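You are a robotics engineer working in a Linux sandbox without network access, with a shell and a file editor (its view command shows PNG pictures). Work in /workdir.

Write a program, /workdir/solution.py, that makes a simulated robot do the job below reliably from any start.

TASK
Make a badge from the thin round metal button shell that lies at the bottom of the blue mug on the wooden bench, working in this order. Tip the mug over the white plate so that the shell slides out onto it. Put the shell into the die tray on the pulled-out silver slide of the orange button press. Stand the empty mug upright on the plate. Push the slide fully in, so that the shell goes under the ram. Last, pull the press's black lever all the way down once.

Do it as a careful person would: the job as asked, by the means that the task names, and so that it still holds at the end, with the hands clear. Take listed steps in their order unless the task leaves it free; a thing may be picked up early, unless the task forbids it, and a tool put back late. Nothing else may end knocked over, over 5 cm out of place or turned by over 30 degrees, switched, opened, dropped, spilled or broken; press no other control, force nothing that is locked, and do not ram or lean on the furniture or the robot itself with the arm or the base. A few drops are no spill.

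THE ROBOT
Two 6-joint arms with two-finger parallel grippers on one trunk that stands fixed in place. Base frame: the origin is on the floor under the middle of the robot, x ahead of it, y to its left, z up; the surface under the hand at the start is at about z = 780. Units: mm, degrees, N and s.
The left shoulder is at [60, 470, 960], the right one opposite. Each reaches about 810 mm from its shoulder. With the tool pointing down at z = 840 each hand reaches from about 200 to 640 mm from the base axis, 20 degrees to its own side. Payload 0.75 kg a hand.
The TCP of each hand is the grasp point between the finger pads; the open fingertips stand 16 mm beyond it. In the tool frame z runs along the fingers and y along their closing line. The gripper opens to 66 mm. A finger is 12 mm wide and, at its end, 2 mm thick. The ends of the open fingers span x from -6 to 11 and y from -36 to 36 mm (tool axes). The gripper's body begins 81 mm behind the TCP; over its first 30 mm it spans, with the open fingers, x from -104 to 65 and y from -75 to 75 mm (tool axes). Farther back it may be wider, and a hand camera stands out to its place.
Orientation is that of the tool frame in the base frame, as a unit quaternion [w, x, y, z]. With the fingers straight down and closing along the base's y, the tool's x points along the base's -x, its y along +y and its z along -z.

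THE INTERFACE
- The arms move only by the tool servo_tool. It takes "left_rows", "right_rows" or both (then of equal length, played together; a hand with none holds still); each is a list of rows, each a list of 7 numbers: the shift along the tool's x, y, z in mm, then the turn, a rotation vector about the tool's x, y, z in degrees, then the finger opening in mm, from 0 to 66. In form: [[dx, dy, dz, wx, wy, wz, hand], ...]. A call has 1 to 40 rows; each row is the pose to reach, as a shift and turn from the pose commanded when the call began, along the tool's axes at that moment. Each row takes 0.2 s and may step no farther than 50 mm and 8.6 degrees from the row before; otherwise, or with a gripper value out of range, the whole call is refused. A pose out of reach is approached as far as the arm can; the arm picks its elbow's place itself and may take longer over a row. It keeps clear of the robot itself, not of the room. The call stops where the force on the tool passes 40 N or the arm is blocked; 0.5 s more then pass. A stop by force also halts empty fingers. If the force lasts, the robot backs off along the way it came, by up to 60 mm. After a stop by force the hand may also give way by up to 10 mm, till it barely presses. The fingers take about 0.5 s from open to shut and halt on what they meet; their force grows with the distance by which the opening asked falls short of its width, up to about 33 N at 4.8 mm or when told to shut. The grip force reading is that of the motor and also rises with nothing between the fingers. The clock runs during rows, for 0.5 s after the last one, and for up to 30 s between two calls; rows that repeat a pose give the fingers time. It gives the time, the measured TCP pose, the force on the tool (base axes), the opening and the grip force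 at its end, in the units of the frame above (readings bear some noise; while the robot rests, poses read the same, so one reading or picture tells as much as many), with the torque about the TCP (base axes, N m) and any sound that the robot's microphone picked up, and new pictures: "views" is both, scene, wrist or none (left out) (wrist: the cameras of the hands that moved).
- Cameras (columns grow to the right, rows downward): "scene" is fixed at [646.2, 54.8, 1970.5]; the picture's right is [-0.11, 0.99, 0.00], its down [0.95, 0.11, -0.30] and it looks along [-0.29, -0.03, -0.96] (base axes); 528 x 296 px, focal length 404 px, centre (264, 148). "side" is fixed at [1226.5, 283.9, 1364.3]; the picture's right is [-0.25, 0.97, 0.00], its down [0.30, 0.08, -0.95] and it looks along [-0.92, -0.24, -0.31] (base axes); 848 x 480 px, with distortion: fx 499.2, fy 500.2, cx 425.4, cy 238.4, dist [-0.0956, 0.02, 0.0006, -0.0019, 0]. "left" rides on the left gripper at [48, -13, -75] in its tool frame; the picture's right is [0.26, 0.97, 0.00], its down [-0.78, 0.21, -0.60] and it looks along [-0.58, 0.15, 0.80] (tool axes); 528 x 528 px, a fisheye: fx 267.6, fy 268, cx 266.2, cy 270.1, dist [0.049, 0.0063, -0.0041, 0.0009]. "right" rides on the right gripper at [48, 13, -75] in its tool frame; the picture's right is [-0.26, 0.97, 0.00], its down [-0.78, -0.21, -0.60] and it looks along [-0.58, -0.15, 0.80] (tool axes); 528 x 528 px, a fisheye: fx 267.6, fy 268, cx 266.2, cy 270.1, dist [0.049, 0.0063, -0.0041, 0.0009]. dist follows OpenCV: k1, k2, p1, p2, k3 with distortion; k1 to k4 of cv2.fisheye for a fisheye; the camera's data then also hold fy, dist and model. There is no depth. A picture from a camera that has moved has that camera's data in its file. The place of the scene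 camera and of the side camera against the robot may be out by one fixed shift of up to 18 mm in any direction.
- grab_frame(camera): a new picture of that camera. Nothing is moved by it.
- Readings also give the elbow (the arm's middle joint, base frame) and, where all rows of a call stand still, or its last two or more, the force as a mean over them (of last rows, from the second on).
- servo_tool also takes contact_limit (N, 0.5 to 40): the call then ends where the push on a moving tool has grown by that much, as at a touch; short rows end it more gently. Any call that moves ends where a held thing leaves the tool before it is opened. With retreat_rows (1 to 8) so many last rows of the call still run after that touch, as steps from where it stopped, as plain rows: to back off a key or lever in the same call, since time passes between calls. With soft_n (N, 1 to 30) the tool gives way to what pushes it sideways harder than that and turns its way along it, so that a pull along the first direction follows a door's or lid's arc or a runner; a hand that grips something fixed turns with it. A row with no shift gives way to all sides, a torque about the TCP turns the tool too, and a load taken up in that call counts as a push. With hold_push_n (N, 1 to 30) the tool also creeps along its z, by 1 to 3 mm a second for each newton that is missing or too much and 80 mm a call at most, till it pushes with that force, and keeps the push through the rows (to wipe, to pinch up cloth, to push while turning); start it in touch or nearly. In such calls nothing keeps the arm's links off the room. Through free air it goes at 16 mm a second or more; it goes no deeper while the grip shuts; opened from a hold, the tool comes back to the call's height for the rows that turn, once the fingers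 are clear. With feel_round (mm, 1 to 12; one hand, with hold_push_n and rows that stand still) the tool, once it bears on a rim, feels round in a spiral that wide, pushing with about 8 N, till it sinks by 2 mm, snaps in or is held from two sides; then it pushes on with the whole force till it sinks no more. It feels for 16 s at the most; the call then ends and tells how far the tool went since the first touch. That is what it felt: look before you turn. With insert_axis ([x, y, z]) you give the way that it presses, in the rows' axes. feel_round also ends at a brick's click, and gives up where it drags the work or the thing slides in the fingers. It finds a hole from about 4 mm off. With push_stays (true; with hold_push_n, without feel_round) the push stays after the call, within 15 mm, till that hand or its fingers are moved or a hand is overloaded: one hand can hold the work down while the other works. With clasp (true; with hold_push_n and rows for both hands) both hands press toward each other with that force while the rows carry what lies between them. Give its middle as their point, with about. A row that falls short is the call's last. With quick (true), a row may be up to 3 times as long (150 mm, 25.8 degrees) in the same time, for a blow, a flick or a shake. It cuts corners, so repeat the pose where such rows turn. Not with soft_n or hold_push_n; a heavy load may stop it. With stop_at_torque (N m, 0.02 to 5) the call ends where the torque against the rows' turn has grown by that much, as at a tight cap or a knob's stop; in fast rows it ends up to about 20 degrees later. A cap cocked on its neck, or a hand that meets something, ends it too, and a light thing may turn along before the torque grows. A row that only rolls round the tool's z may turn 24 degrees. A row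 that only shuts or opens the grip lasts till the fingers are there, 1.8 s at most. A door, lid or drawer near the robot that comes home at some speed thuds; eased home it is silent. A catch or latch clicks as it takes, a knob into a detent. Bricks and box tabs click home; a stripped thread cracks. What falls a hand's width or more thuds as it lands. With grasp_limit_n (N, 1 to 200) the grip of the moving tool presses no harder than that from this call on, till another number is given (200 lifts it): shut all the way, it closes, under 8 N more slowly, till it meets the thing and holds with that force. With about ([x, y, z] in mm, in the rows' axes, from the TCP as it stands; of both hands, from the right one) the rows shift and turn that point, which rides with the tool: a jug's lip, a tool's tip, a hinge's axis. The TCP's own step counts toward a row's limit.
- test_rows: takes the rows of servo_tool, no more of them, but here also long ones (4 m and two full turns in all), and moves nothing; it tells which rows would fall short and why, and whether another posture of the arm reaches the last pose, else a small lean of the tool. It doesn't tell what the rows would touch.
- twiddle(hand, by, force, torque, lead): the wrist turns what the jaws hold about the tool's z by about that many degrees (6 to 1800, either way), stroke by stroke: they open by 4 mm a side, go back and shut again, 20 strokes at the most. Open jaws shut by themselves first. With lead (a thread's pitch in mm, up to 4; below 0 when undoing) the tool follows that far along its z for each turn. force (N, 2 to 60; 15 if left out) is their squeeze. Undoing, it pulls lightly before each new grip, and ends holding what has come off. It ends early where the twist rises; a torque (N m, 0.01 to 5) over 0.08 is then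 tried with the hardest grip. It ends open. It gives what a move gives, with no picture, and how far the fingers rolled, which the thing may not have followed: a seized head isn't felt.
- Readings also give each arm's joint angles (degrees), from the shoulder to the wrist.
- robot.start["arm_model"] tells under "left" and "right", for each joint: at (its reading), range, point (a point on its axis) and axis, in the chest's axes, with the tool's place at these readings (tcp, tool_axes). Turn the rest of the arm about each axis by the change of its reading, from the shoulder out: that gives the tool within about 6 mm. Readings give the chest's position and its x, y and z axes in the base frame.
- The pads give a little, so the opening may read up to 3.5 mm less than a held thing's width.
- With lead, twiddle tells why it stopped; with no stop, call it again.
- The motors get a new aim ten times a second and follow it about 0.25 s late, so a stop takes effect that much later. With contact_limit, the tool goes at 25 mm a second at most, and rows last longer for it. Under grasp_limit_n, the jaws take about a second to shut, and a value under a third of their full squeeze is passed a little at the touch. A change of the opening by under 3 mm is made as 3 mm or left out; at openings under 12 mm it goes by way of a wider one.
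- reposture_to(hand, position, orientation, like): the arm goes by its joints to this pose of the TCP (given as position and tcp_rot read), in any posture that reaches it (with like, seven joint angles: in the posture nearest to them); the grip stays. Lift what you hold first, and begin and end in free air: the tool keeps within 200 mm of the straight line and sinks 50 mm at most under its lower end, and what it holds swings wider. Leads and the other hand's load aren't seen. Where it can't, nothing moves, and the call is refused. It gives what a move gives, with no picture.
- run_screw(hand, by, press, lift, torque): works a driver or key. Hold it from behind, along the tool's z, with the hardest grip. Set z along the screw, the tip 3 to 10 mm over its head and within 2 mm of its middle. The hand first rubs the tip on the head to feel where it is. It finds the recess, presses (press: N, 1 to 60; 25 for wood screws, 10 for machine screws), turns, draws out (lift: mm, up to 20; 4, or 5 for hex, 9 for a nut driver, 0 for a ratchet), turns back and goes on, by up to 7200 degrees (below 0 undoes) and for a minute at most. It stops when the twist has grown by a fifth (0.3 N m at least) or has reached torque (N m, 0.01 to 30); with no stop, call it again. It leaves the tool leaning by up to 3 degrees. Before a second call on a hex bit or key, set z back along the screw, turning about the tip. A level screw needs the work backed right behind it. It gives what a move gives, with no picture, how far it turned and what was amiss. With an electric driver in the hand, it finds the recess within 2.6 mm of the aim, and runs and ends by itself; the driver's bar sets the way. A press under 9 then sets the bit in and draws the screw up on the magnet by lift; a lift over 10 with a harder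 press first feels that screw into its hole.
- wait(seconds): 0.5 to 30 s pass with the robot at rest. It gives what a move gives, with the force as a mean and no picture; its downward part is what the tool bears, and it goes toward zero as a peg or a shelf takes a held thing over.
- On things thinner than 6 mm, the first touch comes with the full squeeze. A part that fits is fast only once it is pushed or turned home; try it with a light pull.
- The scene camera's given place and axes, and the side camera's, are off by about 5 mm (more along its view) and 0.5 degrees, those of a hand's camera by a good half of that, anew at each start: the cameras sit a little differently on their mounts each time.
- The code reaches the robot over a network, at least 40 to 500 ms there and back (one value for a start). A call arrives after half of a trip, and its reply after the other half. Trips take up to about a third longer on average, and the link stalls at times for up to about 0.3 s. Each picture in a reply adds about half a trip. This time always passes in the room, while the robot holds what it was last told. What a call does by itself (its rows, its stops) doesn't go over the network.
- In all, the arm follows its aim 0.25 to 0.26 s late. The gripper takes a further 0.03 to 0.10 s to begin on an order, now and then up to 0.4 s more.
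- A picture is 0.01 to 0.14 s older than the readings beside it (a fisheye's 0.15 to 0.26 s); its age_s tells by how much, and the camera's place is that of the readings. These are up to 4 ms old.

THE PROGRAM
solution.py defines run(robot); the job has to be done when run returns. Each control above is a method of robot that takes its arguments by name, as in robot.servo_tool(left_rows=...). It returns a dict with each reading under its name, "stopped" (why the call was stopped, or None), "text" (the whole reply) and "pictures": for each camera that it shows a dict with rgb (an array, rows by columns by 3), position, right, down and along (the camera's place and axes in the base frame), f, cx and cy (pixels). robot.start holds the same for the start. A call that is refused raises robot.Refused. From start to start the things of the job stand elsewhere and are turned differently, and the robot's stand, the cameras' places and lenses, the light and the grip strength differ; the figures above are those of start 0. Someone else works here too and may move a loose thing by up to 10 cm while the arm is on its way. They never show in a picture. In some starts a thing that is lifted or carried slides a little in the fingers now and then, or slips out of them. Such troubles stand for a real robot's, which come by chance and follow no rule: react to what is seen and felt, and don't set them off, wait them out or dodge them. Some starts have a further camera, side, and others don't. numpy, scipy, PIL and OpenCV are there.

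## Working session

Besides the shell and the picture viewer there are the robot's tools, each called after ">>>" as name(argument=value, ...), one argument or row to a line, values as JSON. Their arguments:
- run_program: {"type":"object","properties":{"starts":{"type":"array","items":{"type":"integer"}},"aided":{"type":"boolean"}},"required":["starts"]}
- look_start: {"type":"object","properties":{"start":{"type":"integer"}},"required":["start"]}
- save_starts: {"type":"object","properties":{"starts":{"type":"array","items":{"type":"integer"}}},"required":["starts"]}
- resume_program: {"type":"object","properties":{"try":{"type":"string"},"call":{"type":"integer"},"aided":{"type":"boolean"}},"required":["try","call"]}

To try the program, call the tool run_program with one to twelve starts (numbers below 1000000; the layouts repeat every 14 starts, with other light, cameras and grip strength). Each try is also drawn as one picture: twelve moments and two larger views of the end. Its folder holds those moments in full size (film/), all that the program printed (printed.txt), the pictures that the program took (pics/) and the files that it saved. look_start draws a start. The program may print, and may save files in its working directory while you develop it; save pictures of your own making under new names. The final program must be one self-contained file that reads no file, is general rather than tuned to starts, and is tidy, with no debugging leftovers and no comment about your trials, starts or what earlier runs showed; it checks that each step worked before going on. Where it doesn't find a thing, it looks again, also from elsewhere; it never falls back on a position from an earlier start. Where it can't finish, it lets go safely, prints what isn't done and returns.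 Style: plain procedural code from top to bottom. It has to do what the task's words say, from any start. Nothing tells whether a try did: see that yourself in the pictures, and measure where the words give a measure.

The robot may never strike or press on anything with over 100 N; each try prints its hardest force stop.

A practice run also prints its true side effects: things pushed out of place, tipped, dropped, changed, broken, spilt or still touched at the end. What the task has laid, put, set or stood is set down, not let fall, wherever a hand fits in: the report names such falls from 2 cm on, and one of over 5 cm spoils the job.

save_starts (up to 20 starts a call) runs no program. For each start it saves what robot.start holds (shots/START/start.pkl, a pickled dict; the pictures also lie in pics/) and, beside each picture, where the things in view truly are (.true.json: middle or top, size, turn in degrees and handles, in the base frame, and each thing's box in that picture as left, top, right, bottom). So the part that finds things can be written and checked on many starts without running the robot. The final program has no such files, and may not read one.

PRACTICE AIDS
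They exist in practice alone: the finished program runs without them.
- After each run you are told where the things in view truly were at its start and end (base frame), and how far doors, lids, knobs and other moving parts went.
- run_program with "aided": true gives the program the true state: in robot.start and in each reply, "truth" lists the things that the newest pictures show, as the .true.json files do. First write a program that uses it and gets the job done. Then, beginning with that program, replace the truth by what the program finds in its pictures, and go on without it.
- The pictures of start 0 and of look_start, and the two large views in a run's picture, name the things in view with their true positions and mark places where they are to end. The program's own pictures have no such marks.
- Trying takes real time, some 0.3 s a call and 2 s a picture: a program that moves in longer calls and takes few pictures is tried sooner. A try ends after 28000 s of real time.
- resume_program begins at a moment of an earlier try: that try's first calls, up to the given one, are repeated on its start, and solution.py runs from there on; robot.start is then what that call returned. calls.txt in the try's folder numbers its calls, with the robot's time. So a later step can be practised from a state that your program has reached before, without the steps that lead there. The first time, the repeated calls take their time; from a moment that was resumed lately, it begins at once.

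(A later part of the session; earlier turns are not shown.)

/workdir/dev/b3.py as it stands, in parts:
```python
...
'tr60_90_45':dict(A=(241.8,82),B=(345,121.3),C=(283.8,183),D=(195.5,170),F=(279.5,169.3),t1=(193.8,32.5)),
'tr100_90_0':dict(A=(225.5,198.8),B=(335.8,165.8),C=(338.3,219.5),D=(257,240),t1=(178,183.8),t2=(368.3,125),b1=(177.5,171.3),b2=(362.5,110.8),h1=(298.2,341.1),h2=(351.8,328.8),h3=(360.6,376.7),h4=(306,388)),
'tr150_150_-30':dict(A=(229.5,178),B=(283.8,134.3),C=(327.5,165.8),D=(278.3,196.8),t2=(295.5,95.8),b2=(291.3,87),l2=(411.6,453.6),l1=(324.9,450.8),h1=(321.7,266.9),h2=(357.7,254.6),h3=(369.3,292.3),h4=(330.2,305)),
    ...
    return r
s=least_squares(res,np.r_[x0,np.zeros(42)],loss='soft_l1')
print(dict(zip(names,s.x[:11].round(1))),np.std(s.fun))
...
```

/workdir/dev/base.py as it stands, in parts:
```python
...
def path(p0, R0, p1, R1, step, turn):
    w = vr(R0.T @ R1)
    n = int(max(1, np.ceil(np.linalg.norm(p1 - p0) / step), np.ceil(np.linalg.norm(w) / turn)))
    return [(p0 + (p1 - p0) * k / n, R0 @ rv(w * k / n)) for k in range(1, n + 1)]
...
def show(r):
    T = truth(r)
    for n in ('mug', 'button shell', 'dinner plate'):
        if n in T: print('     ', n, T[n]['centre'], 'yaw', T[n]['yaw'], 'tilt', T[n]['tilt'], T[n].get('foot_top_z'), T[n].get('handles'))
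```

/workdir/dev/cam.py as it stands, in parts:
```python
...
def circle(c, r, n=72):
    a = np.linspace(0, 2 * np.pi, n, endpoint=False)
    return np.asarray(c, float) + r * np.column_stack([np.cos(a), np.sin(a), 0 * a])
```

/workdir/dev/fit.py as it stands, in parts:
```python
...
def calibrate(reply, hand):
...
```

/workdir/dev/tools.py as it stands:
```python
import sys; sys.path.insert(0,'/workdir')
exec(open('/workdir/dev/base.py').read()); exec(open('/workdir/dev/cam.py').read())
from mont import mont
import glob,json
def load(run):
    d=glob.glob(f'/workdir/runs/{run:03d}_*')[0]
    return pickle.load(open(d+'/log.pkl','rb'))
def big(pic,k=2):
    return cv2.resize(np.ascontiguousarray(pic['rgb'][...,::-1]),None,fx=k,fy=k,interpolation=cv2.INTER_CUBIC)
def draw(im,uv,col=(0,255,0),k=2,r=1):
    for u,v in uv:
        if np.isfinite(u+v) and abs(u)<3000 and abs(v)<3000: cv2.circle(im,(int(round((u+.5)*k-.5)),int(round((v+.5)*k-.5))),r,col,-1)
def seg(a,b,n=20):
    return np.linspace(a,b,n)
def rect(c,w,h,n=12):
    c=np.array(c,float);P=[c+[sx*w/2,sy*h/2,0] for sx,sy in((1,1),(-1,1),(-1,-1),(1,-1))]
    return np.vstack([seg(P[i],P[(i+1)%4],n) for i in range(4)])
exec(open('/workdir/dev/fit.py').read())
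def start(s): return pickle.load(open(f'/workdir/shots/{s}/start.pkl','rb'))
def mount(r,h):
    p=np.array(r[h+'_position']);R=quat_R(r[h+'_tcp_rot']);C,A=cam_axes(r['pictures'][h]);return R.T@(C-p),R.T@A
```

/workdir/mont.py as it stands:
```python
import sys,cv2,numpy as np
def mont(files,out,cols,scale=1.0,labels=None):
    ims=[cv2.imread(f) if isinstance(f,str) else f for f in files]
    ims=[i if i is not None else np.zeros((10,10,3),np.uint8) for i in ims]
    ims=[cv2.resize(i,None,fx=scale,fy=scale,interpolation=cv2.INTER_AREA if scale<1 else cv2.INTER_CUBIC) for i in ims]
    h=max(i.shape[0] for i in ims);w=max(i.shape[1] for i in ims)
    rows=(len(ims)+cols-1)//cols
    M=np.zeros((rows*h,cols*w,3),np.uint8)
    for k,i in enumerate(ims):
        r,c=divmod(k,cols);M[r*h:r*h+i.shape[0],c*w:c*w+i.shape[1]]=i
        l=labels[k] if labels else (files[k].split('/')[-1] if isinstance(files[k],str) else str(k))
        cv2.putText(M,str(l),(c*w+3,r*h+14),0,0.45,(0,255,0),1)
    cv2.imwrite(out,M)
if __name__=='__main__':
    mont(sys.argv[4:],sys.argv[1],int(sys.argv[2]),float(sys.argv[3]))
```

```bash
mkdir -p /workdir/src; cd /workdir/src; cat > a_geo.py <<'E'
"""Make a badge: tip the shell out of the mug onto the plate, put it into the press's die tray,
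stand the mug on the plate, push the slide in and pull the lever.

A pose is a pair (position in mm, rotation matrix). The arms' readings are some degrees off, so
every thing is measured with the camera of the hand that works on it, shortly before it is touched.
"""
import cv2
import numpy as np
from scipy.interpolate import CubicSpline
from scipy.ndimage import map_coordinates
from scipy.optimize import least_squares
from scipy.spatial.transform import Rotation

BENCH = 780.0
UP = np.array([0.0, 0.0, 1.0])


# ---------------------------------------------------------------- poses

def turn(vector):
    return Rotation.from_rotvec(np.radians(vector)).as_matrix()


def turn_vector(R):
    return np.degrees(Rotation.from_matrix(R).as_rotvec())


def unit(v):
    return v / (np.linalg.norm(v, axis=-1, keepdims=True) + 1e-12)


def heading(v):
    return np.degrees(np.arctan2(v[1], v[0]))


def angle(a, b):
    return np.degrees(np.arccos(np.clip(unit(a) @ unit(b), -1, 1)))


def aim(azimuth, tilt, roll=0.0):
    """Tool axes with the fingers tilted from straight down toward an azimuth."""
    return turn([0, 0, azimuth]) @ turn([0, 180 - tilt, 0]) @ turn([0, 0, roll])


def compose(a, b):
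    return a[0] + a[1] @ b[0], a[1] @ b[1]


def invert(a):
    return -a[1].T @ a[0], a[1].T


def tool_pose(reply, hand):
    return np.array(reply[hand + '_position'], float), Rotation.from_quat(np.roll(reply[hand + '_tcp_rot'], -1)).as_matrix()


# ---------------------------------------------------------------- cameras

def camera_pose(pic):
    U, _, Vt = np.linalg.svd(np.column_stack([pic['right'], pic['down'], pic['along']]))
    return np.array(pic['position'], float), U @ Vt


def to_pixels(pic, Q):
    """Pixels of points that are given in the camera's axes."""
    k = pic.get('dist')
    if pic.get('model') == 'fisheye':
        r = np.hypot(Q[..., 0], Q[..., 1]) + 1e-9
        t = np.arctan2(r, Q[..., 2])
        s = t * (1 + k[0] * t**2 + k[1] * t**4 + k[2] * t**6 + k[3] * t**8) / r
        x, y = Q[..., 0] * s, Q[..., 1] * s
        x = np.where(t < 1.5, x, 9)
    else:
        depth = np.maximum(Q[..., 2], 1)
        x, y = Q[..., 0] / depth, Q[..., 1] / depth
        if k is not None:
            r2 = x * x + y * y
            s = 1 + k[0] * r2 + k[1] * r2**2 + k[4] * r2**3
            x, y = x * s + 2 * k[2] * x * y + k[3] * (r2 + 2 * x * x), y * s + k[2] * (r2 + 2 * y * y) + 2 * k[3] * x * y
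    return np.stack([pic['f'] * x + pic['cx'], pic.get('fy', pic['f']) * y + pic['cy']], axis=-1)

E
cat > b_vis.py <<'E'

BLUE, ORANGE, RED, DARK, PALE = range(5)


def make_view(pic):
    """A picture with its camera's pose, its colour planes and a mask of where things can show."""
    r, g, b = cv2.GaussianBlur(pic['rgb'].astype(np.float32), (0, 0), 0.8).transpose(2, 0, 1) + 12
    blue = (b - r) / (b + r)
    planes = np.array([blue, -blue, 1.5 * (r - g) / (r + g), -np.sqrt(r) / 12, np.sqrt(b) / 12])
    free = np.zeros(r.shape, np.uint8)
    free[3:-3, 3:-3] = 1
    if pic.get('model') == 'fisheye':
        rows, columns = np.indices(r.shape)
        free[np.hypot(columns - pic['cx'], rows - pic['cy']) > 1.12 * pic['f']] = 0
    return dict(pic, eye=camera_pose(pic), planes=planes, free=free)


def sample(view, plane, uv):
    return map_coordinates(view['planes'], [np.broadcast_to(plane, uv.shape[:-1]), uv[..., 1], uv[..., 0]], order=1, mode='nearest')


def in_sight(view, uv):
    rows, columns = view['free'].shape
    return view['free'][np.clip(uv[..., 1], 0, rows - 1).astype(int), np.clip(uv[..., 0], 0, columns - 1).astype(int)] > 0


# ---------------------------------------------------------------- outlines
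# An outline is (points, tangents, planes): at each point its colour plane falls toward the outside.

def stroke(points, plane, spacing):
    """The outline along a chain of points."""
    points = np.asarray(points, float)
    run = np.r_[0, np.cumsum(np.linalg.norm(np.diff(points, axis=0), axis=1))]
    at = np.linspace(0, run[-1], 2 * max(1, round(run[-1] / spacing)) + 1)[1::2]
    i = np.searchsorted(run, at) - 1
    T = unit(points[i + 1] - points[i])
    return points[i] + T * (at - run[i])[:, None], T, np.full(len(at), plane)


def join(outlines):
    return tuple(np.concatenate(column) for column in zip(*outlines))


def ring(radius, z, start=0.0, end=2 * np.pi, n=49):
    a = np.linspace(start, end, n)
    return np.column_stack([radius * np.cos(a), radius * np.sin(a), np.full(n, float(z))])


def block(x0, x1, half_width, z0, z1):
    return np.array([[x, y, z] for x in (x0, x1) for y in (-half_width, half_width) for z in (z0, z1)], float)


def rod(a, b, radius):
    along = unit(np.subtract(b, a))
    across = ring(radius, 0, n=25)[:, :2] @ [np.cross(along, UP), UP]
    return np.vstack([a + across, b + across])


def silhouettes(parts, eye):
    """The outline of convex parts (corners, plane, spacing), each of which hides those after it."""
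    outlines, covers = [], []
    for corners, plane, spacing in parts:
        z = unit(corners.mean(0) - eye)
        x = unit(np.cross(z, [0.3, 0.5, 0.1]))
        axes = np.column_stack([x, np.cross(z, x), z])
        Q = (corners - eye) @ axes
        order = cv2.convexHull((1000 * Q[:, :2] / np.maximum(Q[:, 2:], 1)).astype(np.float32), returnPoints=False)[:, 0]
        loop = corners[np.r_[order, order[0]]]
        if spacing:
            P, T, K = stroke(loop, plane, spacing)
            clear = np.ones(len(P), bool)
            for normals in covers:
                clear &= ((P - eye) @ normals.T).min(1) < -1.5
            outlines.append((P[clear], T[clear], K[clear]))
        covers.append(unit(np.cross(loop[:-1] - eye, loop[1:] - eye)))
    return join(outlines)

E
cat > d_fit.py <<'E'

# ---------------------------------------------------------------- fitting outlines to pictures

def outline_pixels(view, Q, T):
    """Pixels and outward normals of an outline that is given in the camera's axes."""
    uv = to_pixels(view, Q)
    t = unit(to_pixels(view, Q + 0.2 * T) - uv)
    return uv, np.stack([t[..., 1], -t[..., 0]], axis=-1)


def find_edges(view, planes, uv, normals, reach):
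    """Offset and size of the steepest fall along each normal."""
    s = np.arange(-reach - 1, reach + 1.01, 0.5)
    values = sample(view, planes[:, None], uv[:, None] + normals[:, None] * s[:, None])
    fall, s = values[:, :-4] - values[:, 4:], s[2:-2]
    k = np.clip(np.argmax(fall * np.exp(-0.5 * (s / reach)**2), axis=1), 1, len(s) - 2)
    a, b, c = (fall[np.arange(len(uv)), k + i] for i in (-1, 0, 1))
    return s[k] + 0.25 * np.clip((a - c) / np.minimum(a - 2 * b + c, -1e-9), -2, 2), b


def fit(view, shape, guess, spread, reaches, pivot=None):
    """The pose near a guess at which a shape lies on the picture's edges, and the share of it that does.
    spread is the expected error: three shifts, and three turns about the pivot."""
    pivot = guess[0] if pivot is None else pivot
    to_camera = invert(view['eye'])
    x, spread = np.zeros(6), np.array(spread, float)

    def posed(y):
        E = turn(y[3:])
        return pivot + E @ (guess[0] - pivot + y[:3]), E @ guess[1]

    for reach in (*reaches, None):
        p, R = compose(to_camera, posed(x))
        P, T, K = shape(-R.T @ p)
        uv, normals = outline_pixels(view, P @ R.T + p, T @ R.T)
        offset, size = find_edges(view, K, uv, normals, reach or 3)
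        seen = in_sight(view, uv)
        good = seen & (size > 0.05)
        if good.sum() < 10:
            return guess, 0.0
        if reach is None:
            return posed(x), (good & (np.abs(offset) < 1.5)).sum() / max(seen.sum(), 0.4 * len(uv))
        P, edges, normals = P[good], (uv + normals * offset[:, None])[good], normals[good]

        def misfit(y):
            p, R = compose(to_camera, posed(y))
            d = ((to_pixels(view, P @ R.T + p) - edges) * normals).sum(1) / max(0.5, reach / 5)
            return np.r_[np.sign(d) * np.sqrt(np.log1p(d * d)), y / spread]

        x = least_squares(misfit, x, x_scale=spread, max_nfev=15).x


def contrast(view, shape, pose, shifts, width):
    """How well a shape stands out when it is moved from a pose by each of the shifts."""
    p, R = compose(invert(view['eye']), pose)
    P, T, K = shape(-R.T @ p)
    uv, normals = outline_pixels(view, P @ R.T + p + (shifts @ view['eye'][1])[:, None], T @ R.T)
    fall = sample(view, K, uv - width * normals) - sample(view, K, uv + width * normals)
    seen = in_sight(view, uv)
    return (np.clip(fall, -0.3, 0.3) * seen).sum(1) / np.maximum(seen.sum(1), 0.7 * len(P)) / 0.3

E
cat > /workdir/dev/t.py <<'E'
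import sys,glob,json,pickle,time; sys.path.insert(0,'/workdir')
for f in sorted(glob.glob('/workdir/src/[a-y]_*.py')): exec(open(f).read())
from mont import mont
np.set_printoptions(linewidth=200,suppress=True,precision=2)
def load(run): return pickle.load(open(glob.glob(f'/workdir/runs/{run:03d}_*')[0]+'/log.pkl','rb'))
def start(s): return pickle.load(open(f'/workdir/shots/{s}/start.pkl','rb'))
def true(s): return {t['name']:t for f in glob.glob(f'/workdir/shots/{s}/pics/*.true.json') for t in json.load(open(f))['things']}
def big(v,k=2): return cv2.resize(np.ascontiguousarray(v['rgb'][...,::-1]),None,fx=k,fy=k,interpolation=cv2.INTER_CUBIC)
def dots(im,uv,col=(0,255,0),k=2,r=1):
    for u,v in uv:
        if np.isfinite(u+v) and abs(u)<3000 and abs(v)<3000: cv2.circle(im,(int(round((u+.5)*k-.5)),int(round((v+.5)*k-.5))),r,col,-1)
def overlay(v,shape,pose,k=2,im=None,r=1):
    im=big(v,k) if im is None else im
    p,R=compose(invert(v['eye']),pose);P,T,K=shape(-R.T@p);uv,n=outline_pixels(v,P@R.T+p,T@R.T)
    off,size=find_edges(v,K,uv,n,3);seen=in_sight(v,uv);ok=(size>.05)&(abs(off)<1.5)
    dots(im,uv[seen&ok],(0,255,0),k,r);dots(im,uv[seen&~ok],(255,0,255),k,r);dots(im,uv[~seen],(128,128,128),k,r)
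    return im
def around(im,v,P,h,k=2):
    u,w=(to_pixels(v,(np.array(P)-v['eye'][0])@v['eye'][1])*k).astype(int)
    im=cv2.copyMakeBorder(im,h,h,h,h,0);u=np.clip(u,0,im.shape[1]-2*h);w=np.clip(w,0,im.shape[0]-2*h);return im[w:w+2*h,u:u+2*h]
E
cat > e_eye.py <<'E'

def finger_shape(gap):
    outlines = []
    for side in (-1, 1):
        chains = ([[-17.55, 4.3, -29.4], [-1.35, 0, 15.6], [7.8, 0, 15.6]], [[7.8, 3, 15.6], [12.9, 13.7, -9.4]])
        outlines += [stroke(((np.array(chain) + [0, gap / 2, 0]) * [1, side, 1])[::side], DARK, 2.5) for chain in chains]
    return join(outlines)


def camera_mount(reply, hand):
    """The pose of a hand's camera on its tool, measured from the fingers in its picture."""
    view, tool = make_view(reply['pictures'][hand]), tool_pose(reply, hand)
    fingers = finger_shape(reply[hand + '_finger_gap'])
    grid = np.arange(-15, 15.1, 1.5)
    shifts = np.array(np.meshgrid(grid, grid, grid)).reshape(3, -1).T
    best = shifts[contrast(view, lambda eye: fingers, tool, shifts, 3).argmax()]
    seen, match = fit(view, lambda eye: fingers, (tool[0] + best, tool[1]), [5, 5, 5, 0.25, 0.25, 0.25], (6, 3, 2), view['eye'][0])
    return compose(invert(seen), view['eye']), match


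def hand_view(reply, hand, mount):
    """A hand's picture from the measured mount, with the fingers masked out."""
    view, tool = make_view(reply['pictures'][hand]), tool_pose(reply, hand)
    view.update(eye=compose(tool, mount), tool=tool)
    finger = [[-36, 8, -80], [-1.35, 0, 15.6], [7.8, 0, 15.6], [7.8, 3, 15.6], [15, 18, -20], [27, 27, -32], [30, 50, -55], [0, 60, -80], [-36, 8, -80]]
    edge = np.vstack([np.linspace(a, b, 8) for a, b in zip(finger, finger[1:])]) + [0, reply[hand + '_finger_gap'] / 2, 0]
    for side in (-1, 1):
        uv = to_pixels(view, (edge * [1, side, 1] - mount[0]) @ mount[1]).round().astype(np.int32)
        cv2.fillPoly(view['free'], [uv], 0)
        cv2.polylines(view['free'], [uv], True, 0, 7)
    return view

E
cd ../dev; cat > c1.py <<'E'
exec(open('/workdir/dev/t.py').read())
for s in range(20):
    r=start(s)
    print(s,*[f"{m[0]} {k:.2f}" for m,k in (camera_mount(r,h) for h in ('left','right'))])
r=start(0);m=camera_mount(r,'right')[0]
v=hand_view(r,'right',m);im=big(v,1);im[v['free']==0]//=3
r2=[x for t,x,c in load(5) if t=='held2'][0]
v=hand_view(r2,'left',camera_mount(r,'left')[0]);im2=big(v,1);im2[v['free']==0,1]=160
mont([im,im2],'../m.png',2)
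E
python c1.py; python - <<'E'
exec(open('/workdir/dev/tools.py').read())
for s in (0,1,2): print([calibrate(start(s),h)[0].round(2) for h in ('left','right')])
E
```

```text
0 [ 51.76 -10.66 -76.92] 0.96 [ 42.61  14.91 -70.2 ] 0.99
1 [ 44.84 -12.08 -74.2 ] 1.00 [ 51.72  16.02 -80.97] 1.00
2 [ 44.92 -10.68 -73.68] 1.00 [ 45.46  12.64 -74.04] 1.00
3 [ 50.68 -14.09 -77.99] 0.97 [ 48.15  12.64 -75.78] 1.00
4 [ 48.52 -10.65 -72.18] 0.94 [ 47.78  13.37 -75.23] 1.00
5 [ 48.34 -11.29 -75.83] 0.97 [ 48.83  11.58 -68.28] 1.00
6 [ 52.18 -11.87 -79.8 ] 0.94 [ 48.24  13.33 -73.49] 0.99
7 [ 47.73 -10.66 -73.96] 0.93 [ 47.6   11.58 -75.16] 1.00
8 [ 47.56 -16.02 -76.24] 0.99 [ 51.7   14.59 -78.63] 1.00
9 [ 46.02 -12.93 -73.19] 0.93 [ 48.58  12.26 -75.65] 1.00
10 [ 49.19 -13.01 -75.22] 1.00 [ 51.8   11.95 -78.1 ] 1.00
11 [ 47.42 -13.07 -73.33] 1.00 [ 45.27  12.82 -72.56] 1.00
12 [ 49.11 -12.21 -76.14] 1.00 [ 48.76  14.6  -73.31] 1.00
13 [ 44.03 -13.33 -71.89] 0.88 [ 48.38   9.28 -77.96] 0.99
14 [ 48.73 -11.89 -70.07] 0.91 [ 49.18  11.51 -76.26] 1.00
15 [ 48.42 -10.27 -70.31] 0.99 [ 47.88  11.4  -75.96] 1.00
16 [ 51.06 -12.36 -77.09] 1.00 [ 46.43  11.61 -78.53] 1.00
17 [ 48.42 -13.94 -74.61] 0.99 [ 49.27   8.67 -73.91] 1.00
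18 [ 44.25 -10.24 -73.03] 0.99 [ 49.09  10.37 -74.59] 1.00
19 [ 50.38 -10.51 -76.39] 0.99 [ 45.97  14.31 -73.49] 1.00
[array([ 51.75, -10.57, -76.9 ]), array([ 42.55,  14.93, -70.08])]
[array([ 44.88, -12.04, -74.17]), array([ 51.59,  16.06, -80.9 ])]
[array([ 44.85, -10.61, -73.63]), array([ 45.52,  12.69, -73.93])]
```

View /workdir/m.png

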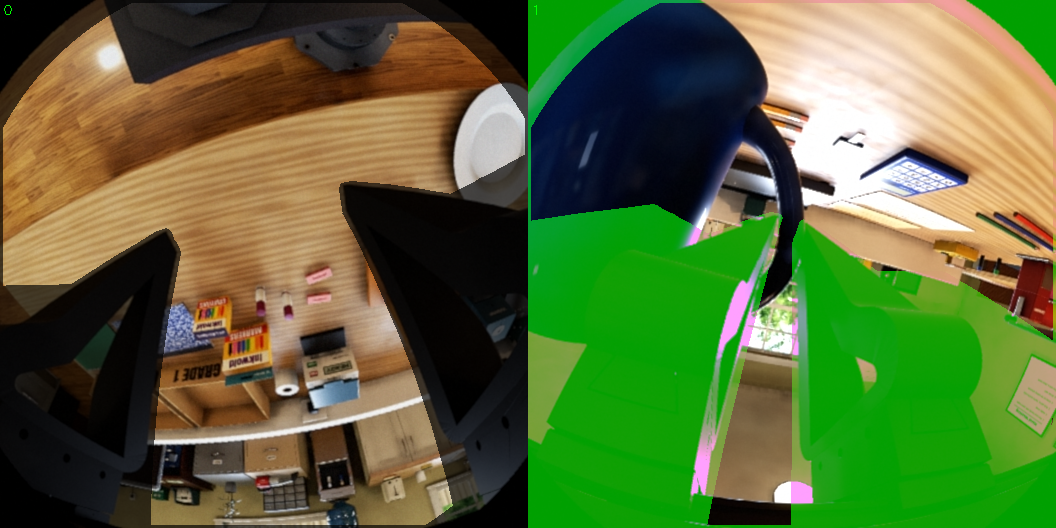

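```bash
cd /workdir/dev; cat > c2.py <<'E'
exec(open('/workdir/dev/t.py').read())
L=load(6); m=camera_mount(start(0),'right')[0]
V={t:hand_view(r,'right',m) for t,r,c in L if 'right' in r.get('pictures',{}) and t!='cal'}
Y=pickle.load(open('b3.pkl','rb')); Y['tr130_60_0']=Y['tr100_90_0']
D=dict(w=36.5,top=7.,hx=-63.,hy=29.,hr=4.,hz=4.,bx0=-46.,bx1=200.,by=65.,bz=-13.,fx=75.,fy=24.,f0=96.,f1=140.,lr=9.,ly=46.,rr=30.,r0=45.,r1=65.)
def mk(d):
    g=type('o',(),d)
    loop=[[-38,-g.hy,g.hz],[g.hx+6,-g.hy,g.hz],[g.hx+1.7,1.7-g.hy,g.hz],[g.hx,6-g.hy,g.hz]]
    loop=np.array(loop+[[x,-y,z] for x,y,z in loop[::-1]])
    def shape(eye):
        parts=[(rod([48,-g.ly,298],[48,g.ly,298],g.lr),DARK,5),(block(g.fx,195,g.fy,g.f0,g.f1),ORANGE,6),
          (np.vstack([ring(g.rr,g.r0),ring(g.rr,g.r1)])+[100,0,0],BLUE,0),(block(160,195,g.fy,-13,g.f0),ORANGE,0),
          (block(-g.w,g.w,g.w,g.top,g.top),PALE,3)]
        parts+=[(rod(a,b,g.hr),DARK,0) for a,b in zip(loop,loop[1:])]+[(block(g.bx0,g.bx1,g.by,-27,g.bz),ORANGE,8)]
        O=[silhouettes(parts,eye)]
        for a,b in (loop[:2],loop[3:5],loop[6:]):
            side=g.hr*unit(np.cross(b-a,a-eye))
            O+=[stroke([a+side,b+side],DARK,3),stroke([b-side,a-side],DARK,3)]
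        return join(O)
    return shape
def pose0(t):
    pv=V[t]['tool'][0];y=Y[t];E=turn(y[3:]);return pv+E@(np.array([550,-250,807.])+y[:3]-pv),E
poses={t:pose0(t) for t in Y}
def edges(d):
    out={}
    for t in Y:
        v=V[t];p,R=compose(invert(v['eye']),poses[t]);P,T,K=mk(d)(-R.T@p);uv,n=outline_pixels(v,P@R.T+p,T@R.T)
        off,size=find_edges(v,K,uv,n,3);g=in_sight(v,uv)&(size>.05);out[t]=((uv+n*off[:,None])[g],n[g],K[g])
    return out
from scipy.spatial import cKDTree
keys=list(D);x0=np.array([D[k] for k in keys])
for it in range(4):
    for t in Y: poses[t],k=fit(V[t],mk(D),poses[t],[9]*3+[4]*3,(3,2))
    Ed=edges(D)
    def res(x):
        sh=mk(dict(zip(keys,x[:len(keys)])));r=[(x[:len(keys)]-x0)/5]
        for i,t in enumerate(Y):
            y=x[len(keys)+6*i:][:6];v=V[t];p,R=compose(invert(v['eye']),(poses[t][0]+y[:3],turn(y[3:])@poses[t][1]));P,T,K=sh(-R.T@p);uv,n=outline_pixels(v,P@R.T+p,T@R.T)
            e,ne,Ke=Ed[t];j=cKDTree(np.c_[uv,n*8,K*100]).query(np.c_[e,ne*8,Ke*100])[1]
            r.append(((uv[j]-e)*n[j]).sum(1)/.5)
        return np.concatenate(r)
    s=least_squares(res,np.r_[[D[k] for k in keys],np.zeros(48)],loss='cauchy',max_nfev=6,diff_step=None,x_scale=1)
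    D=dict(zip(keys,s.x)); 
    for i,t in enumerate(Y): y=s.x[len(keys)+6*i:][:6];poses[t]=(poses[t][0]+y[:3],turn(y[3:])@poses[t][1])
    print({k:round(float(v),1) for k,v in D.items()},np.median(abs(s.fun))*.5)
mont([overlay(V[t],mk(D),poses[t])[:,150:850] for t in list(Y)[:6]],'../m.png',3,labels=list(Y))
E
time python c2.py
```

```text
{'w': 36.7, 'top': 6.8, 'hx': -63.4, 'hy': 29.2, 'hr': 4.1, 'hz': 2.3, 'bx0': -43.9, 'bx1': 200.0, 'by': 65.0, 'bz': -12.9, 'fx': 74.7, 'fy': 23.6, 'f0': 96.0, 'f1': 139.2, 'lr': 9.9, 'ly': 45.5, 'rr': 30.0, 'r0': 45.0, 'r1': 65.0} 0.43315277885993153
{'w': 37.6, 'top': 5.8, 'hx': -64.8, 'hy': 30.6, 'hr': 3.9, 'hz': -0.5, 'bx0': -48.6, 'bx1': 199.8, 'by': 66.0, 'bz': -13.5, 'fx': 71.7, 'fy': 23.1, 'f0': 96.0, 'f1': 138.6, 'lr': 9.9, 'ly': 44.5, 'rr': 30.0, 'r0': 45.0, 'r1': 65.0} 0.3875898951276608
{'w': 37.6, 'top': 5.8, 'hx': -64.9, 'hy': 30.6, 'hr': 3.7, 'hz': -0.6, 'bx0': -48.7, 'bx1': 199.8, 'by': 66.0, 'bz': -13.4, 'fx': 72.3, 'fy': 23.1, 'f0': 96.4, 'f1': 138.8, 'lr': 9.9, 'ly': 44.6, 'rr': 30.0, 'r0': 45.0, 'r1': 65.0} 0.4017573121116573
{'w': 37.6, 'top': 5.9, 'hx': -65.0, 'hy': 30.7, 'hr': 3.5, 'hz': -0.8, 'bx0': -48.8, 'bx1': 199.8, 'by': 66.0, 'bz': -13.3, 'fx': 72.3, 'fy': 23.1, 'f0': 96.4, 'f1': 138.7, 'lr': 9.9, 'ly': 44.7, 'rr': 30.0, 'r0': 45.0, 'r1': 65.0} 0.37615202268711523
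real	0m19.830s
user	0m20.970s
sys	0m0.168s
```

View /workdir/m.png

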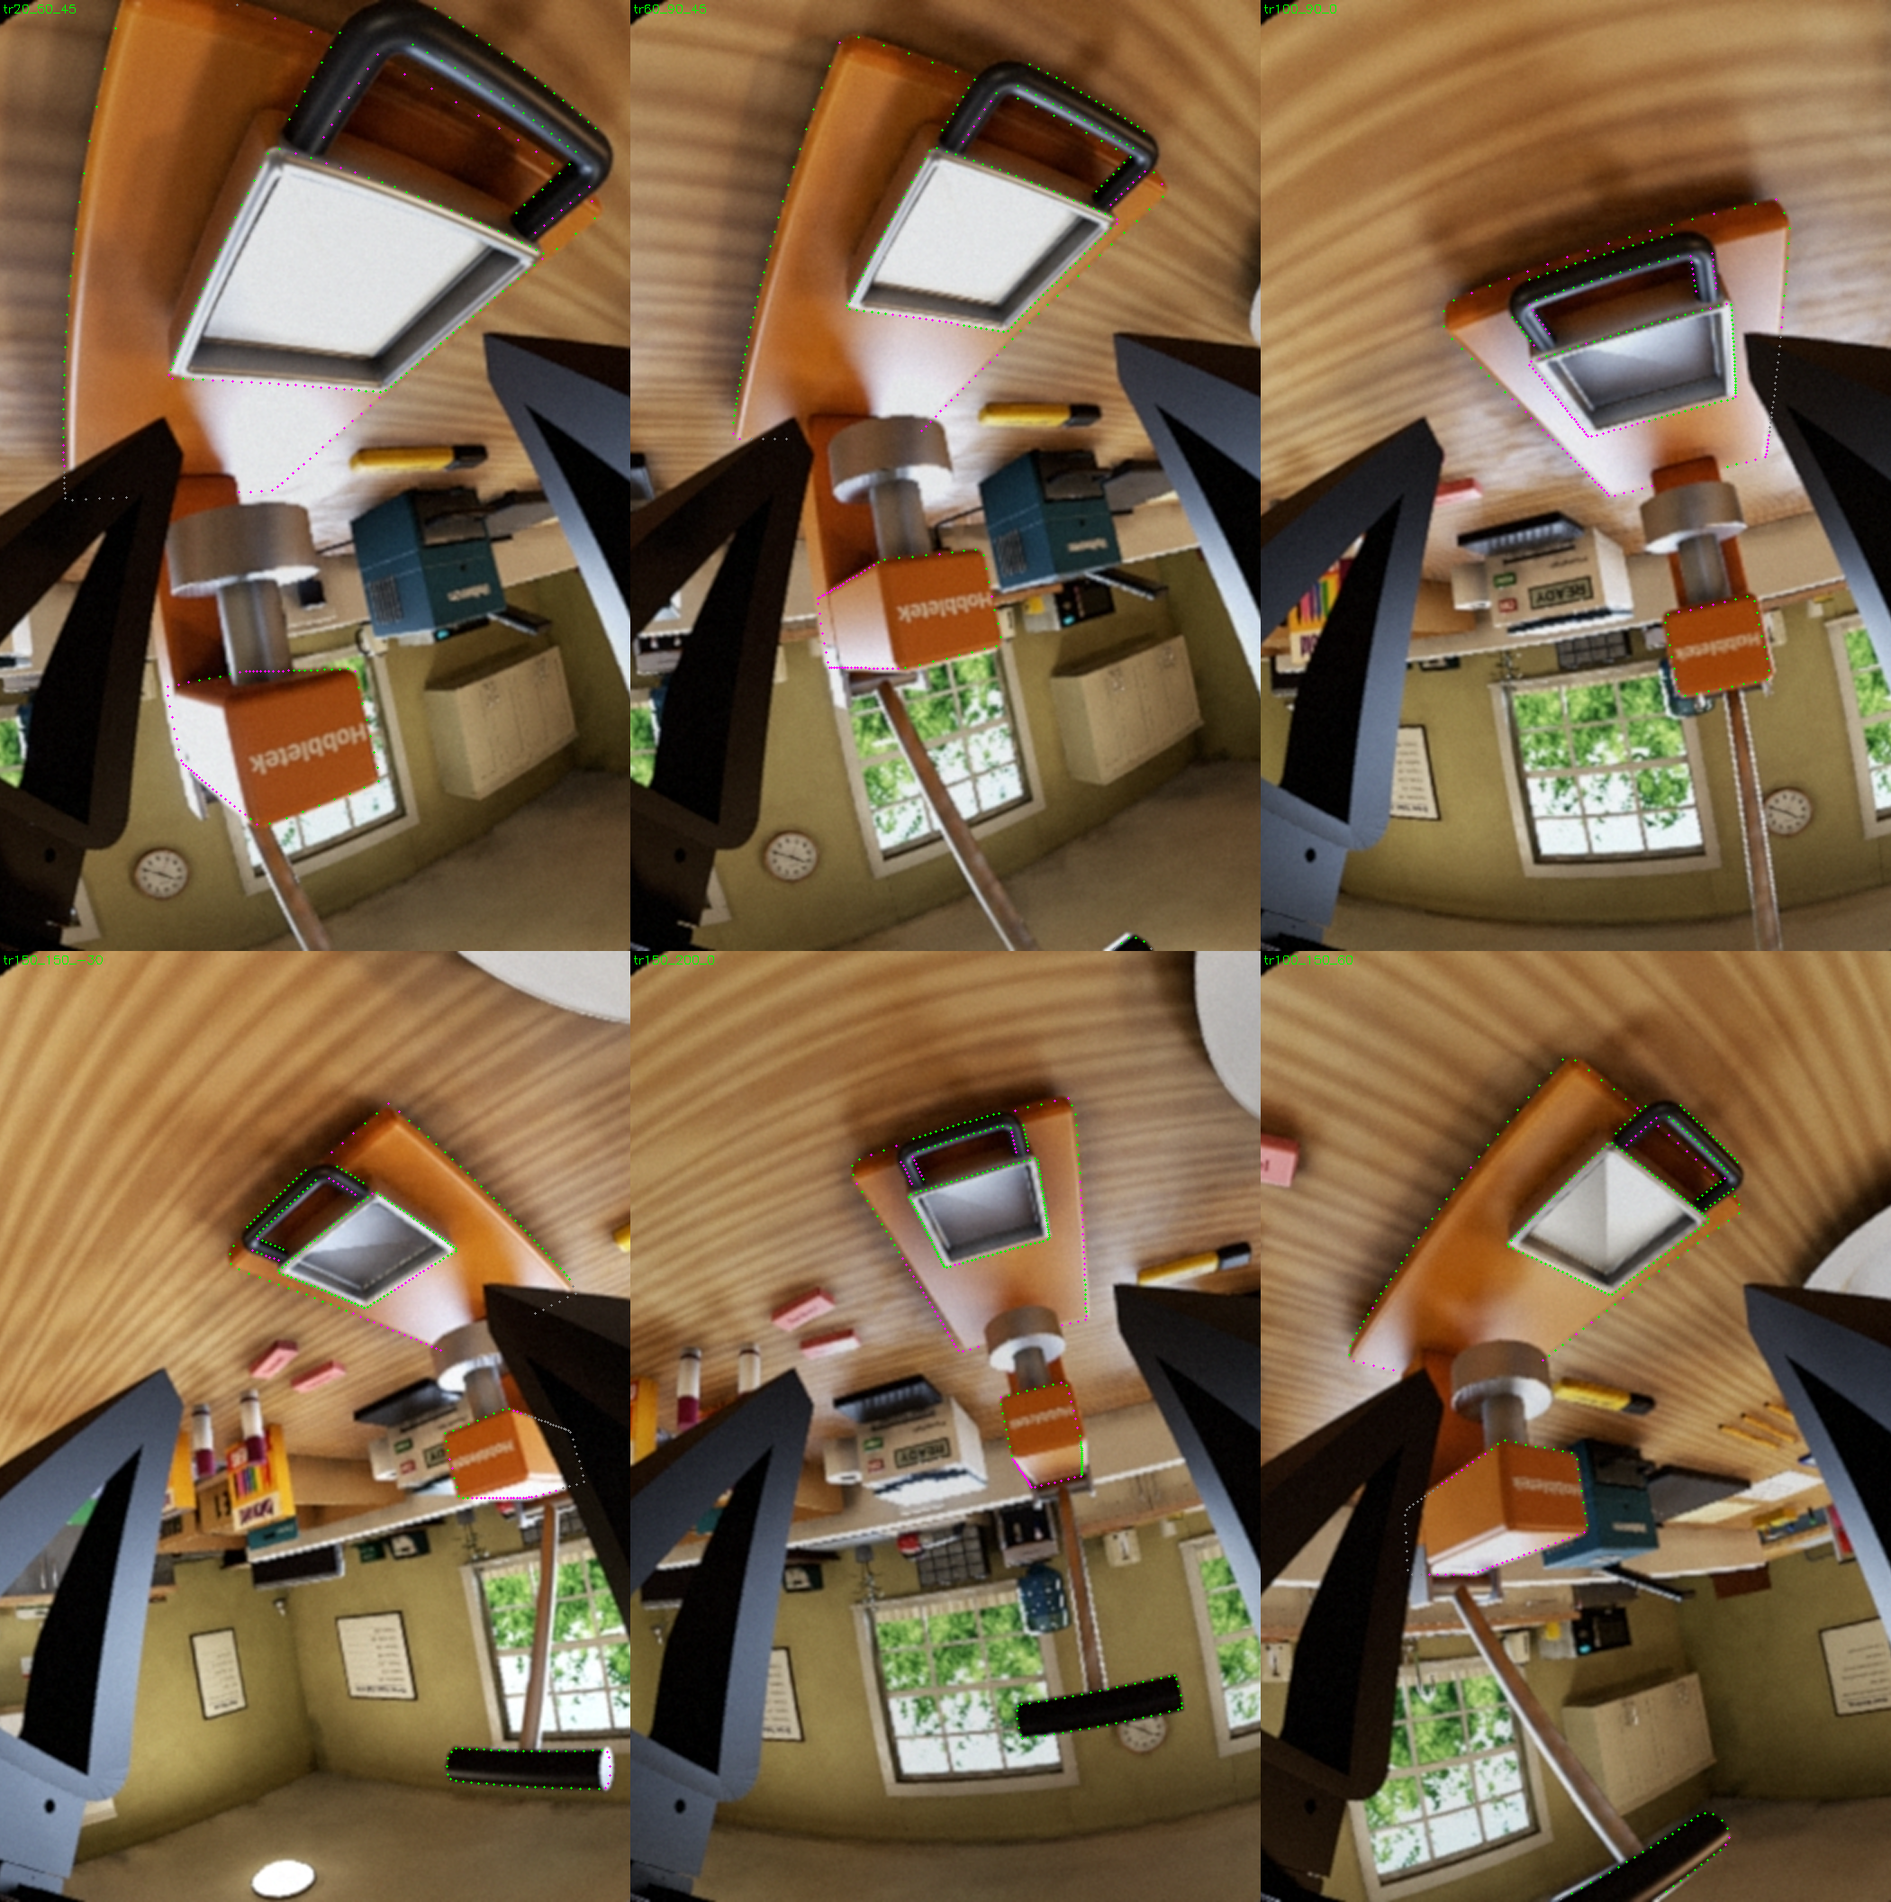

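```bash
cd /workdir/dev; python - <<'E'
s=open('c2.py').read()
s=s.replace("stroke([a+side,b+side],DARK,3),stroke([b-side,a-side],DARK,3)","stroke([a+side,b+side],BLUE,3),stroke([b-side,a-side],BLUE,3)")
s=s.replace("(block(g.fx,195,g.fy,g.f0,g.f1),ORANGE,6)","(block(g.fx,g.fx,g.fy,g.f0,g.f1),ORANGE,4),(block(g.fx,195,g.fy,g.f0,g.f1),ORANGE,0)")
s=s.replace("(block(-g.w,g.w,g.w,g.top,g.top),PALE,3)","(block(-g.w,g.w,g.w,g.top,g.top),BLUE,3)")
s=s.replace("r=[(x[:len(keys)]-x0)/5]","r=[(x[:len(keys)]-x0)/np.array([.05 if k in('hx','hz') else 5 for k in keys])]")
s=s.replace("top=7.","top=9.").replace("bx0=-46.","bx0=-48.").replace("w=36.5","w=36.")
s=s.replace("loss='cauchy'","loss='soft_l1'")
s=s.replace("mont([overlay(V[t],mk(D),poses[t])[:,150:850] for t in list(Y)[:6]],'../m.png',3,labels=list(Y))","""
def ov(t):
    v=V[t];im=overlay(v,mk(D),poses[t],3)
    for z,c in((0,(0,0,255)),(D['top'],(255,0,0))):
        P=stroke([[-32,-32,z],[32,-32,z],[32,32,z],[-32,32,z],[-32,-32,z]],0,3)[0]@poses[t][1].T+poses[t][0]
        dots(im,to_pixels(v,(P-v['eye'][0])@v['eye'][1]),c,3)
    return around(im,v,poses[t][0]+[-10,0,0],380,3)
mont([ov(t) for t in list(Y)[:4]],'../m.png',2,labels=list(Y))
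for t in Y: print(t,poses[t][0],turn_vector(poses[t][1]))
""")
open('c2.py','w').write(s)
E
time python c2.py
```

```text
{'w': 37.1, 'top': 7.9, 'hx': -62.7, 'hy': 29.3, 'hr': 4.0, 'hz': 2.9, 'bx0': -48.2, 'bx1': 199.4, 'by': 64.2, 'bz': -9.8, 'fx': 73.9, 'fy': 24.2, 'f0': 96.1, 'f1': 139.8, 'lr': 9.6, 'ly': 45.0, 'rr': 30.0, 'r0': 45.0, 'r1': 65.0} 0.4138549046446614
{'w': 37.6, 'top': 6.1, 'hx': -62.8, 'hy': 29.6, 'hr': 4.1, 'hz': 1.0, 'bx0': -49.4, 'bx1': 197.5, 'by': 65.1, 'bz': -11.9, 'fx': 74.6, 'fy': 24.3, 'f0': 95.0, 'f1': 138.9, 'lr': 9.9, 'ly': 44.8, 'rr': 30.0, 'r0': 45.0, 'r1': 65.0} 0.37166016614223457
{'w': 37.8, 'top': 5.6, 'hx': -63.0, 'hy': 29.7, 'hr': 4.1, 'hz': 0.5, 'bx0': -50.4, 'bx1': 196.0, 'by': 65.5, 'bz': -12.5, 'fx': 74.9, 'fy': 24.4, 'f0': 94.7, 'f1': 138.8, 'lr': 9.8, 'ly': 44.7, 'rr': 30.0, 'r0': 45.0, 'r1': 65.0} 0.3801951299120642
{'w': 37.8, 'top': 5.6, 'hx': -62.9, 'hy': 29.7, 'hr': 4.1, 'hz': 0.5, 'bx0': -50.4, 'bx1': 196.0, 'by': 65.5, 'bz': -12.5, 'fx': 74.9, 'fy': 24.4, 'f0': 94.7, 'f1': 138.8, 'lr': 9.8, 'ly': 44.7, 'rr': 30.0, 'r0': 45.0, 'r1': 65.0} 0.37950269260892716
tr20_50_45 [ 546.03 -245.35  807.01] [-3.11 -0.86  2.72]
tr60_90_45 [ 546.74 -245.86  804.34] [-2.66 -1.2   2.65]
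tr100_90_0 [ 554.44 -241.3   813.74] [-2.34 -1.42  2.89]
tr150_150_-30 [ 563.07 -245.68  820.15] [-1.66 -2.17  2.98]
tr150_200_0 [ 561.09 -246.32  815.61] [-2.41 -2.1   2.5 ]
tr100_150_60 [ 546.1  -251.53  800.82] [-2.97 -0.57  2.7 ]
tr130_290_0 [ 562.43 -251.28  816.75] [-2.79 -1.96  1.09]
tr130_60_0 [ 556.15 -235.26  814.65] [-2.12 -1.76  3.14]
real	0m27.984s
user	0m29.525s
sys	0m0.200s
```

View /workdir/m.png

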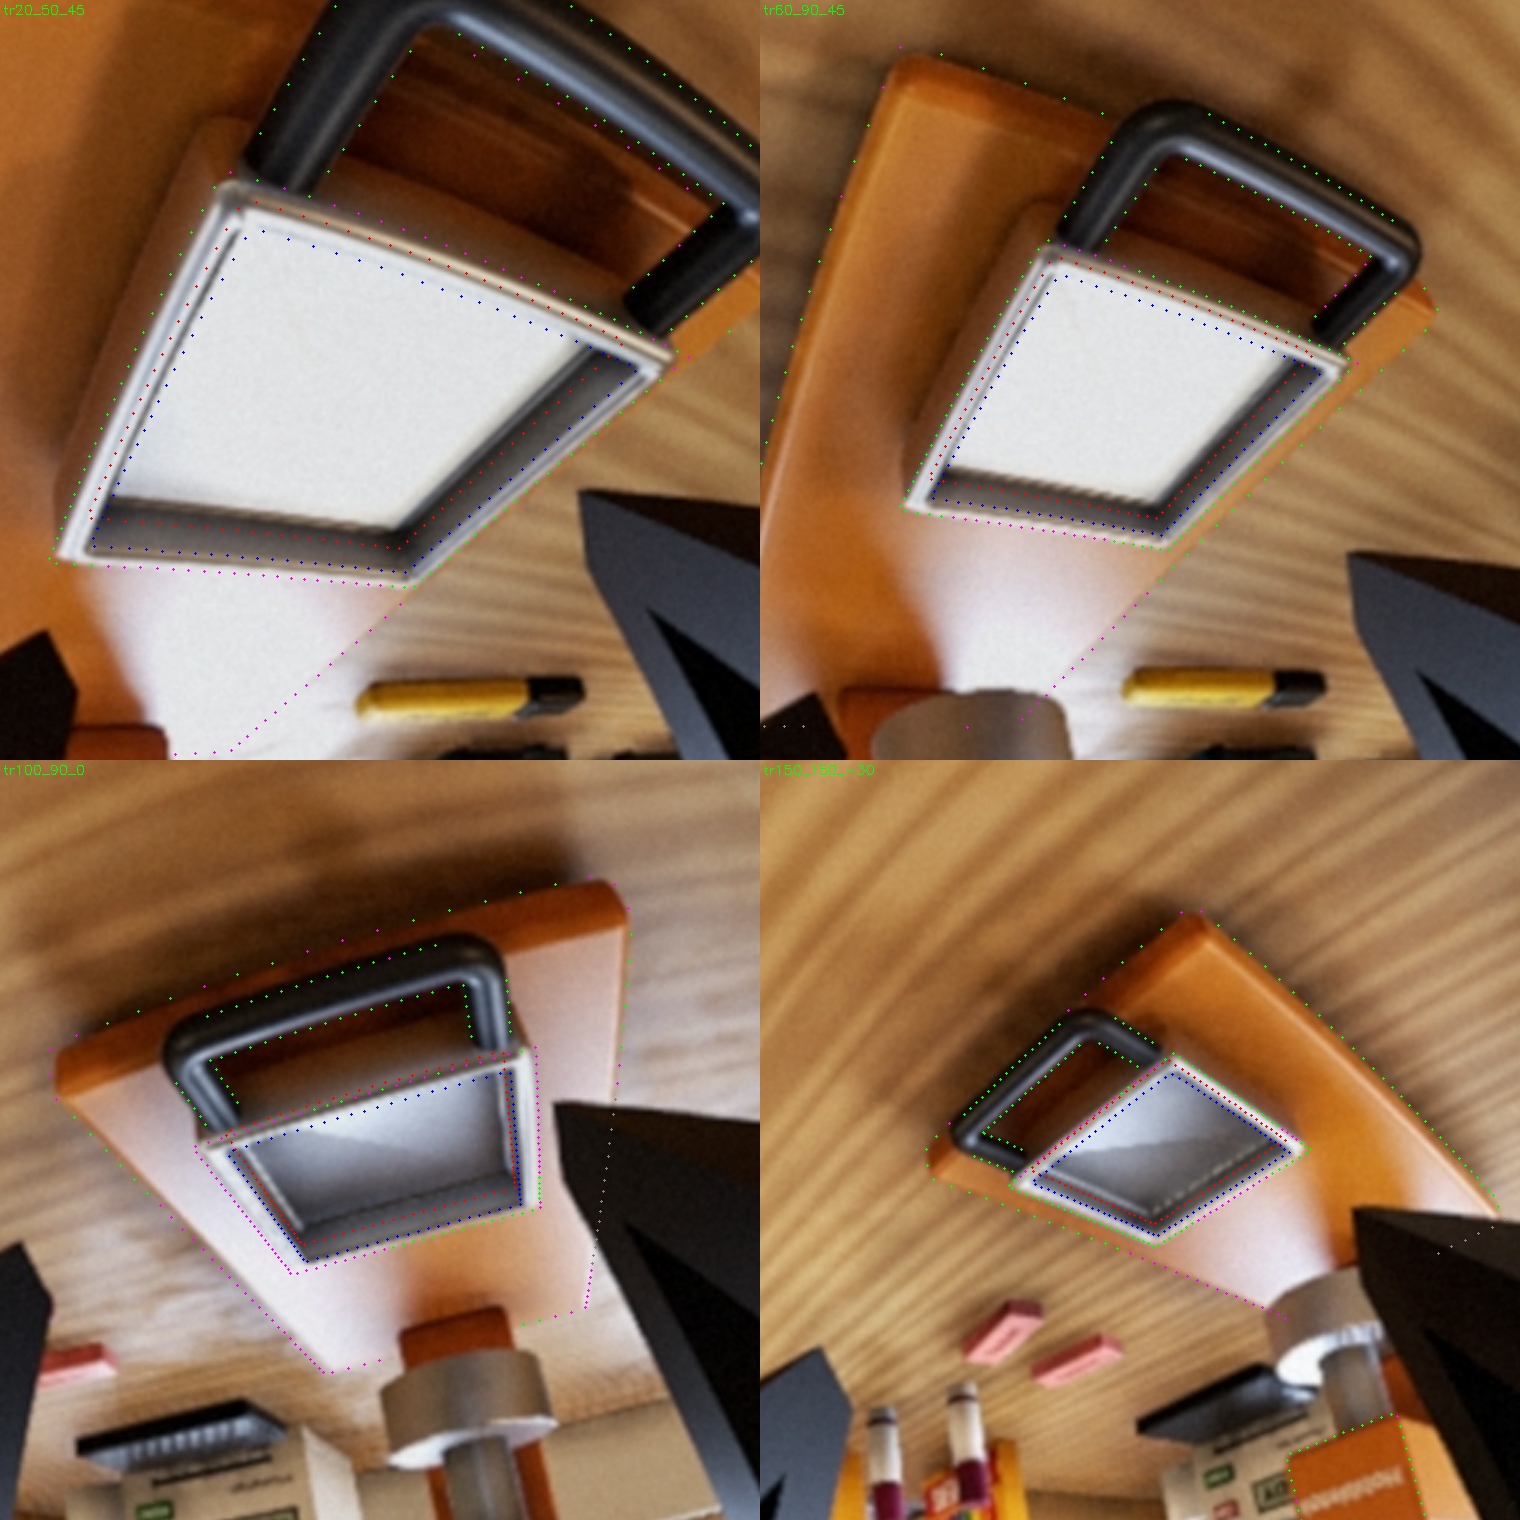

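```bash
cd /workdir/dev; python - <<'E'
s=open('c2.py').read()
s=s.replace("(block(-g.w,g.w,g.w,g.top,g.top),BLUE,3)","(block(-g.w,g.w,g.w,g.top,g.top),PALE,3)")
s=s.replace("O+=[stroke([a+side,b+side],BLUE,3),stroke([b-side,a-side],BLUE,3)]","O+=[stroke([a+side,b+side],BLUE if side@(a+b-[-90,0,8])<0 else DARK,3),stroke([b-side,a-side],BLUE if side@(a+b-[-90,0,8])>0 else DARK,3)]")
s=s.replace("        return join(O)","""        if CAL and abs(eye[1])>60 and eye[1]<0: O+=[stroke([[32,-25,0],[32,32,0],[-20,32,0]][::-1],PALE,2),stroke([[32,-28,g.top],[32,32,g.top],[-28,32,g.top]],PALE,2)]
        return join(O)""")
s=s.replace("D=dict(","CAL=1\nD=dict(b0=-25.,").replace("g.by,-27,g.bz","g.by,g.b0,g.bz").replace("top=9.","top=10.")
s=s.replace("[.05 if k in('hx','hz') else 5 for k in keys]","[5 for k in keys]").replace("loss='soft_l1'","loss='cauchy'")
open('c2.py','w').write(s)
E
time python c2.py
```

```text
  File "/workdir/dev/c2.py", line 46
    D=dict(b0=-25.,zip(keys,s.x)); 
                                ^
SyntaxError: positional argument follows keyword argument

real	0m0.023s
user	0m0.023s
sys	0m0.000s
```

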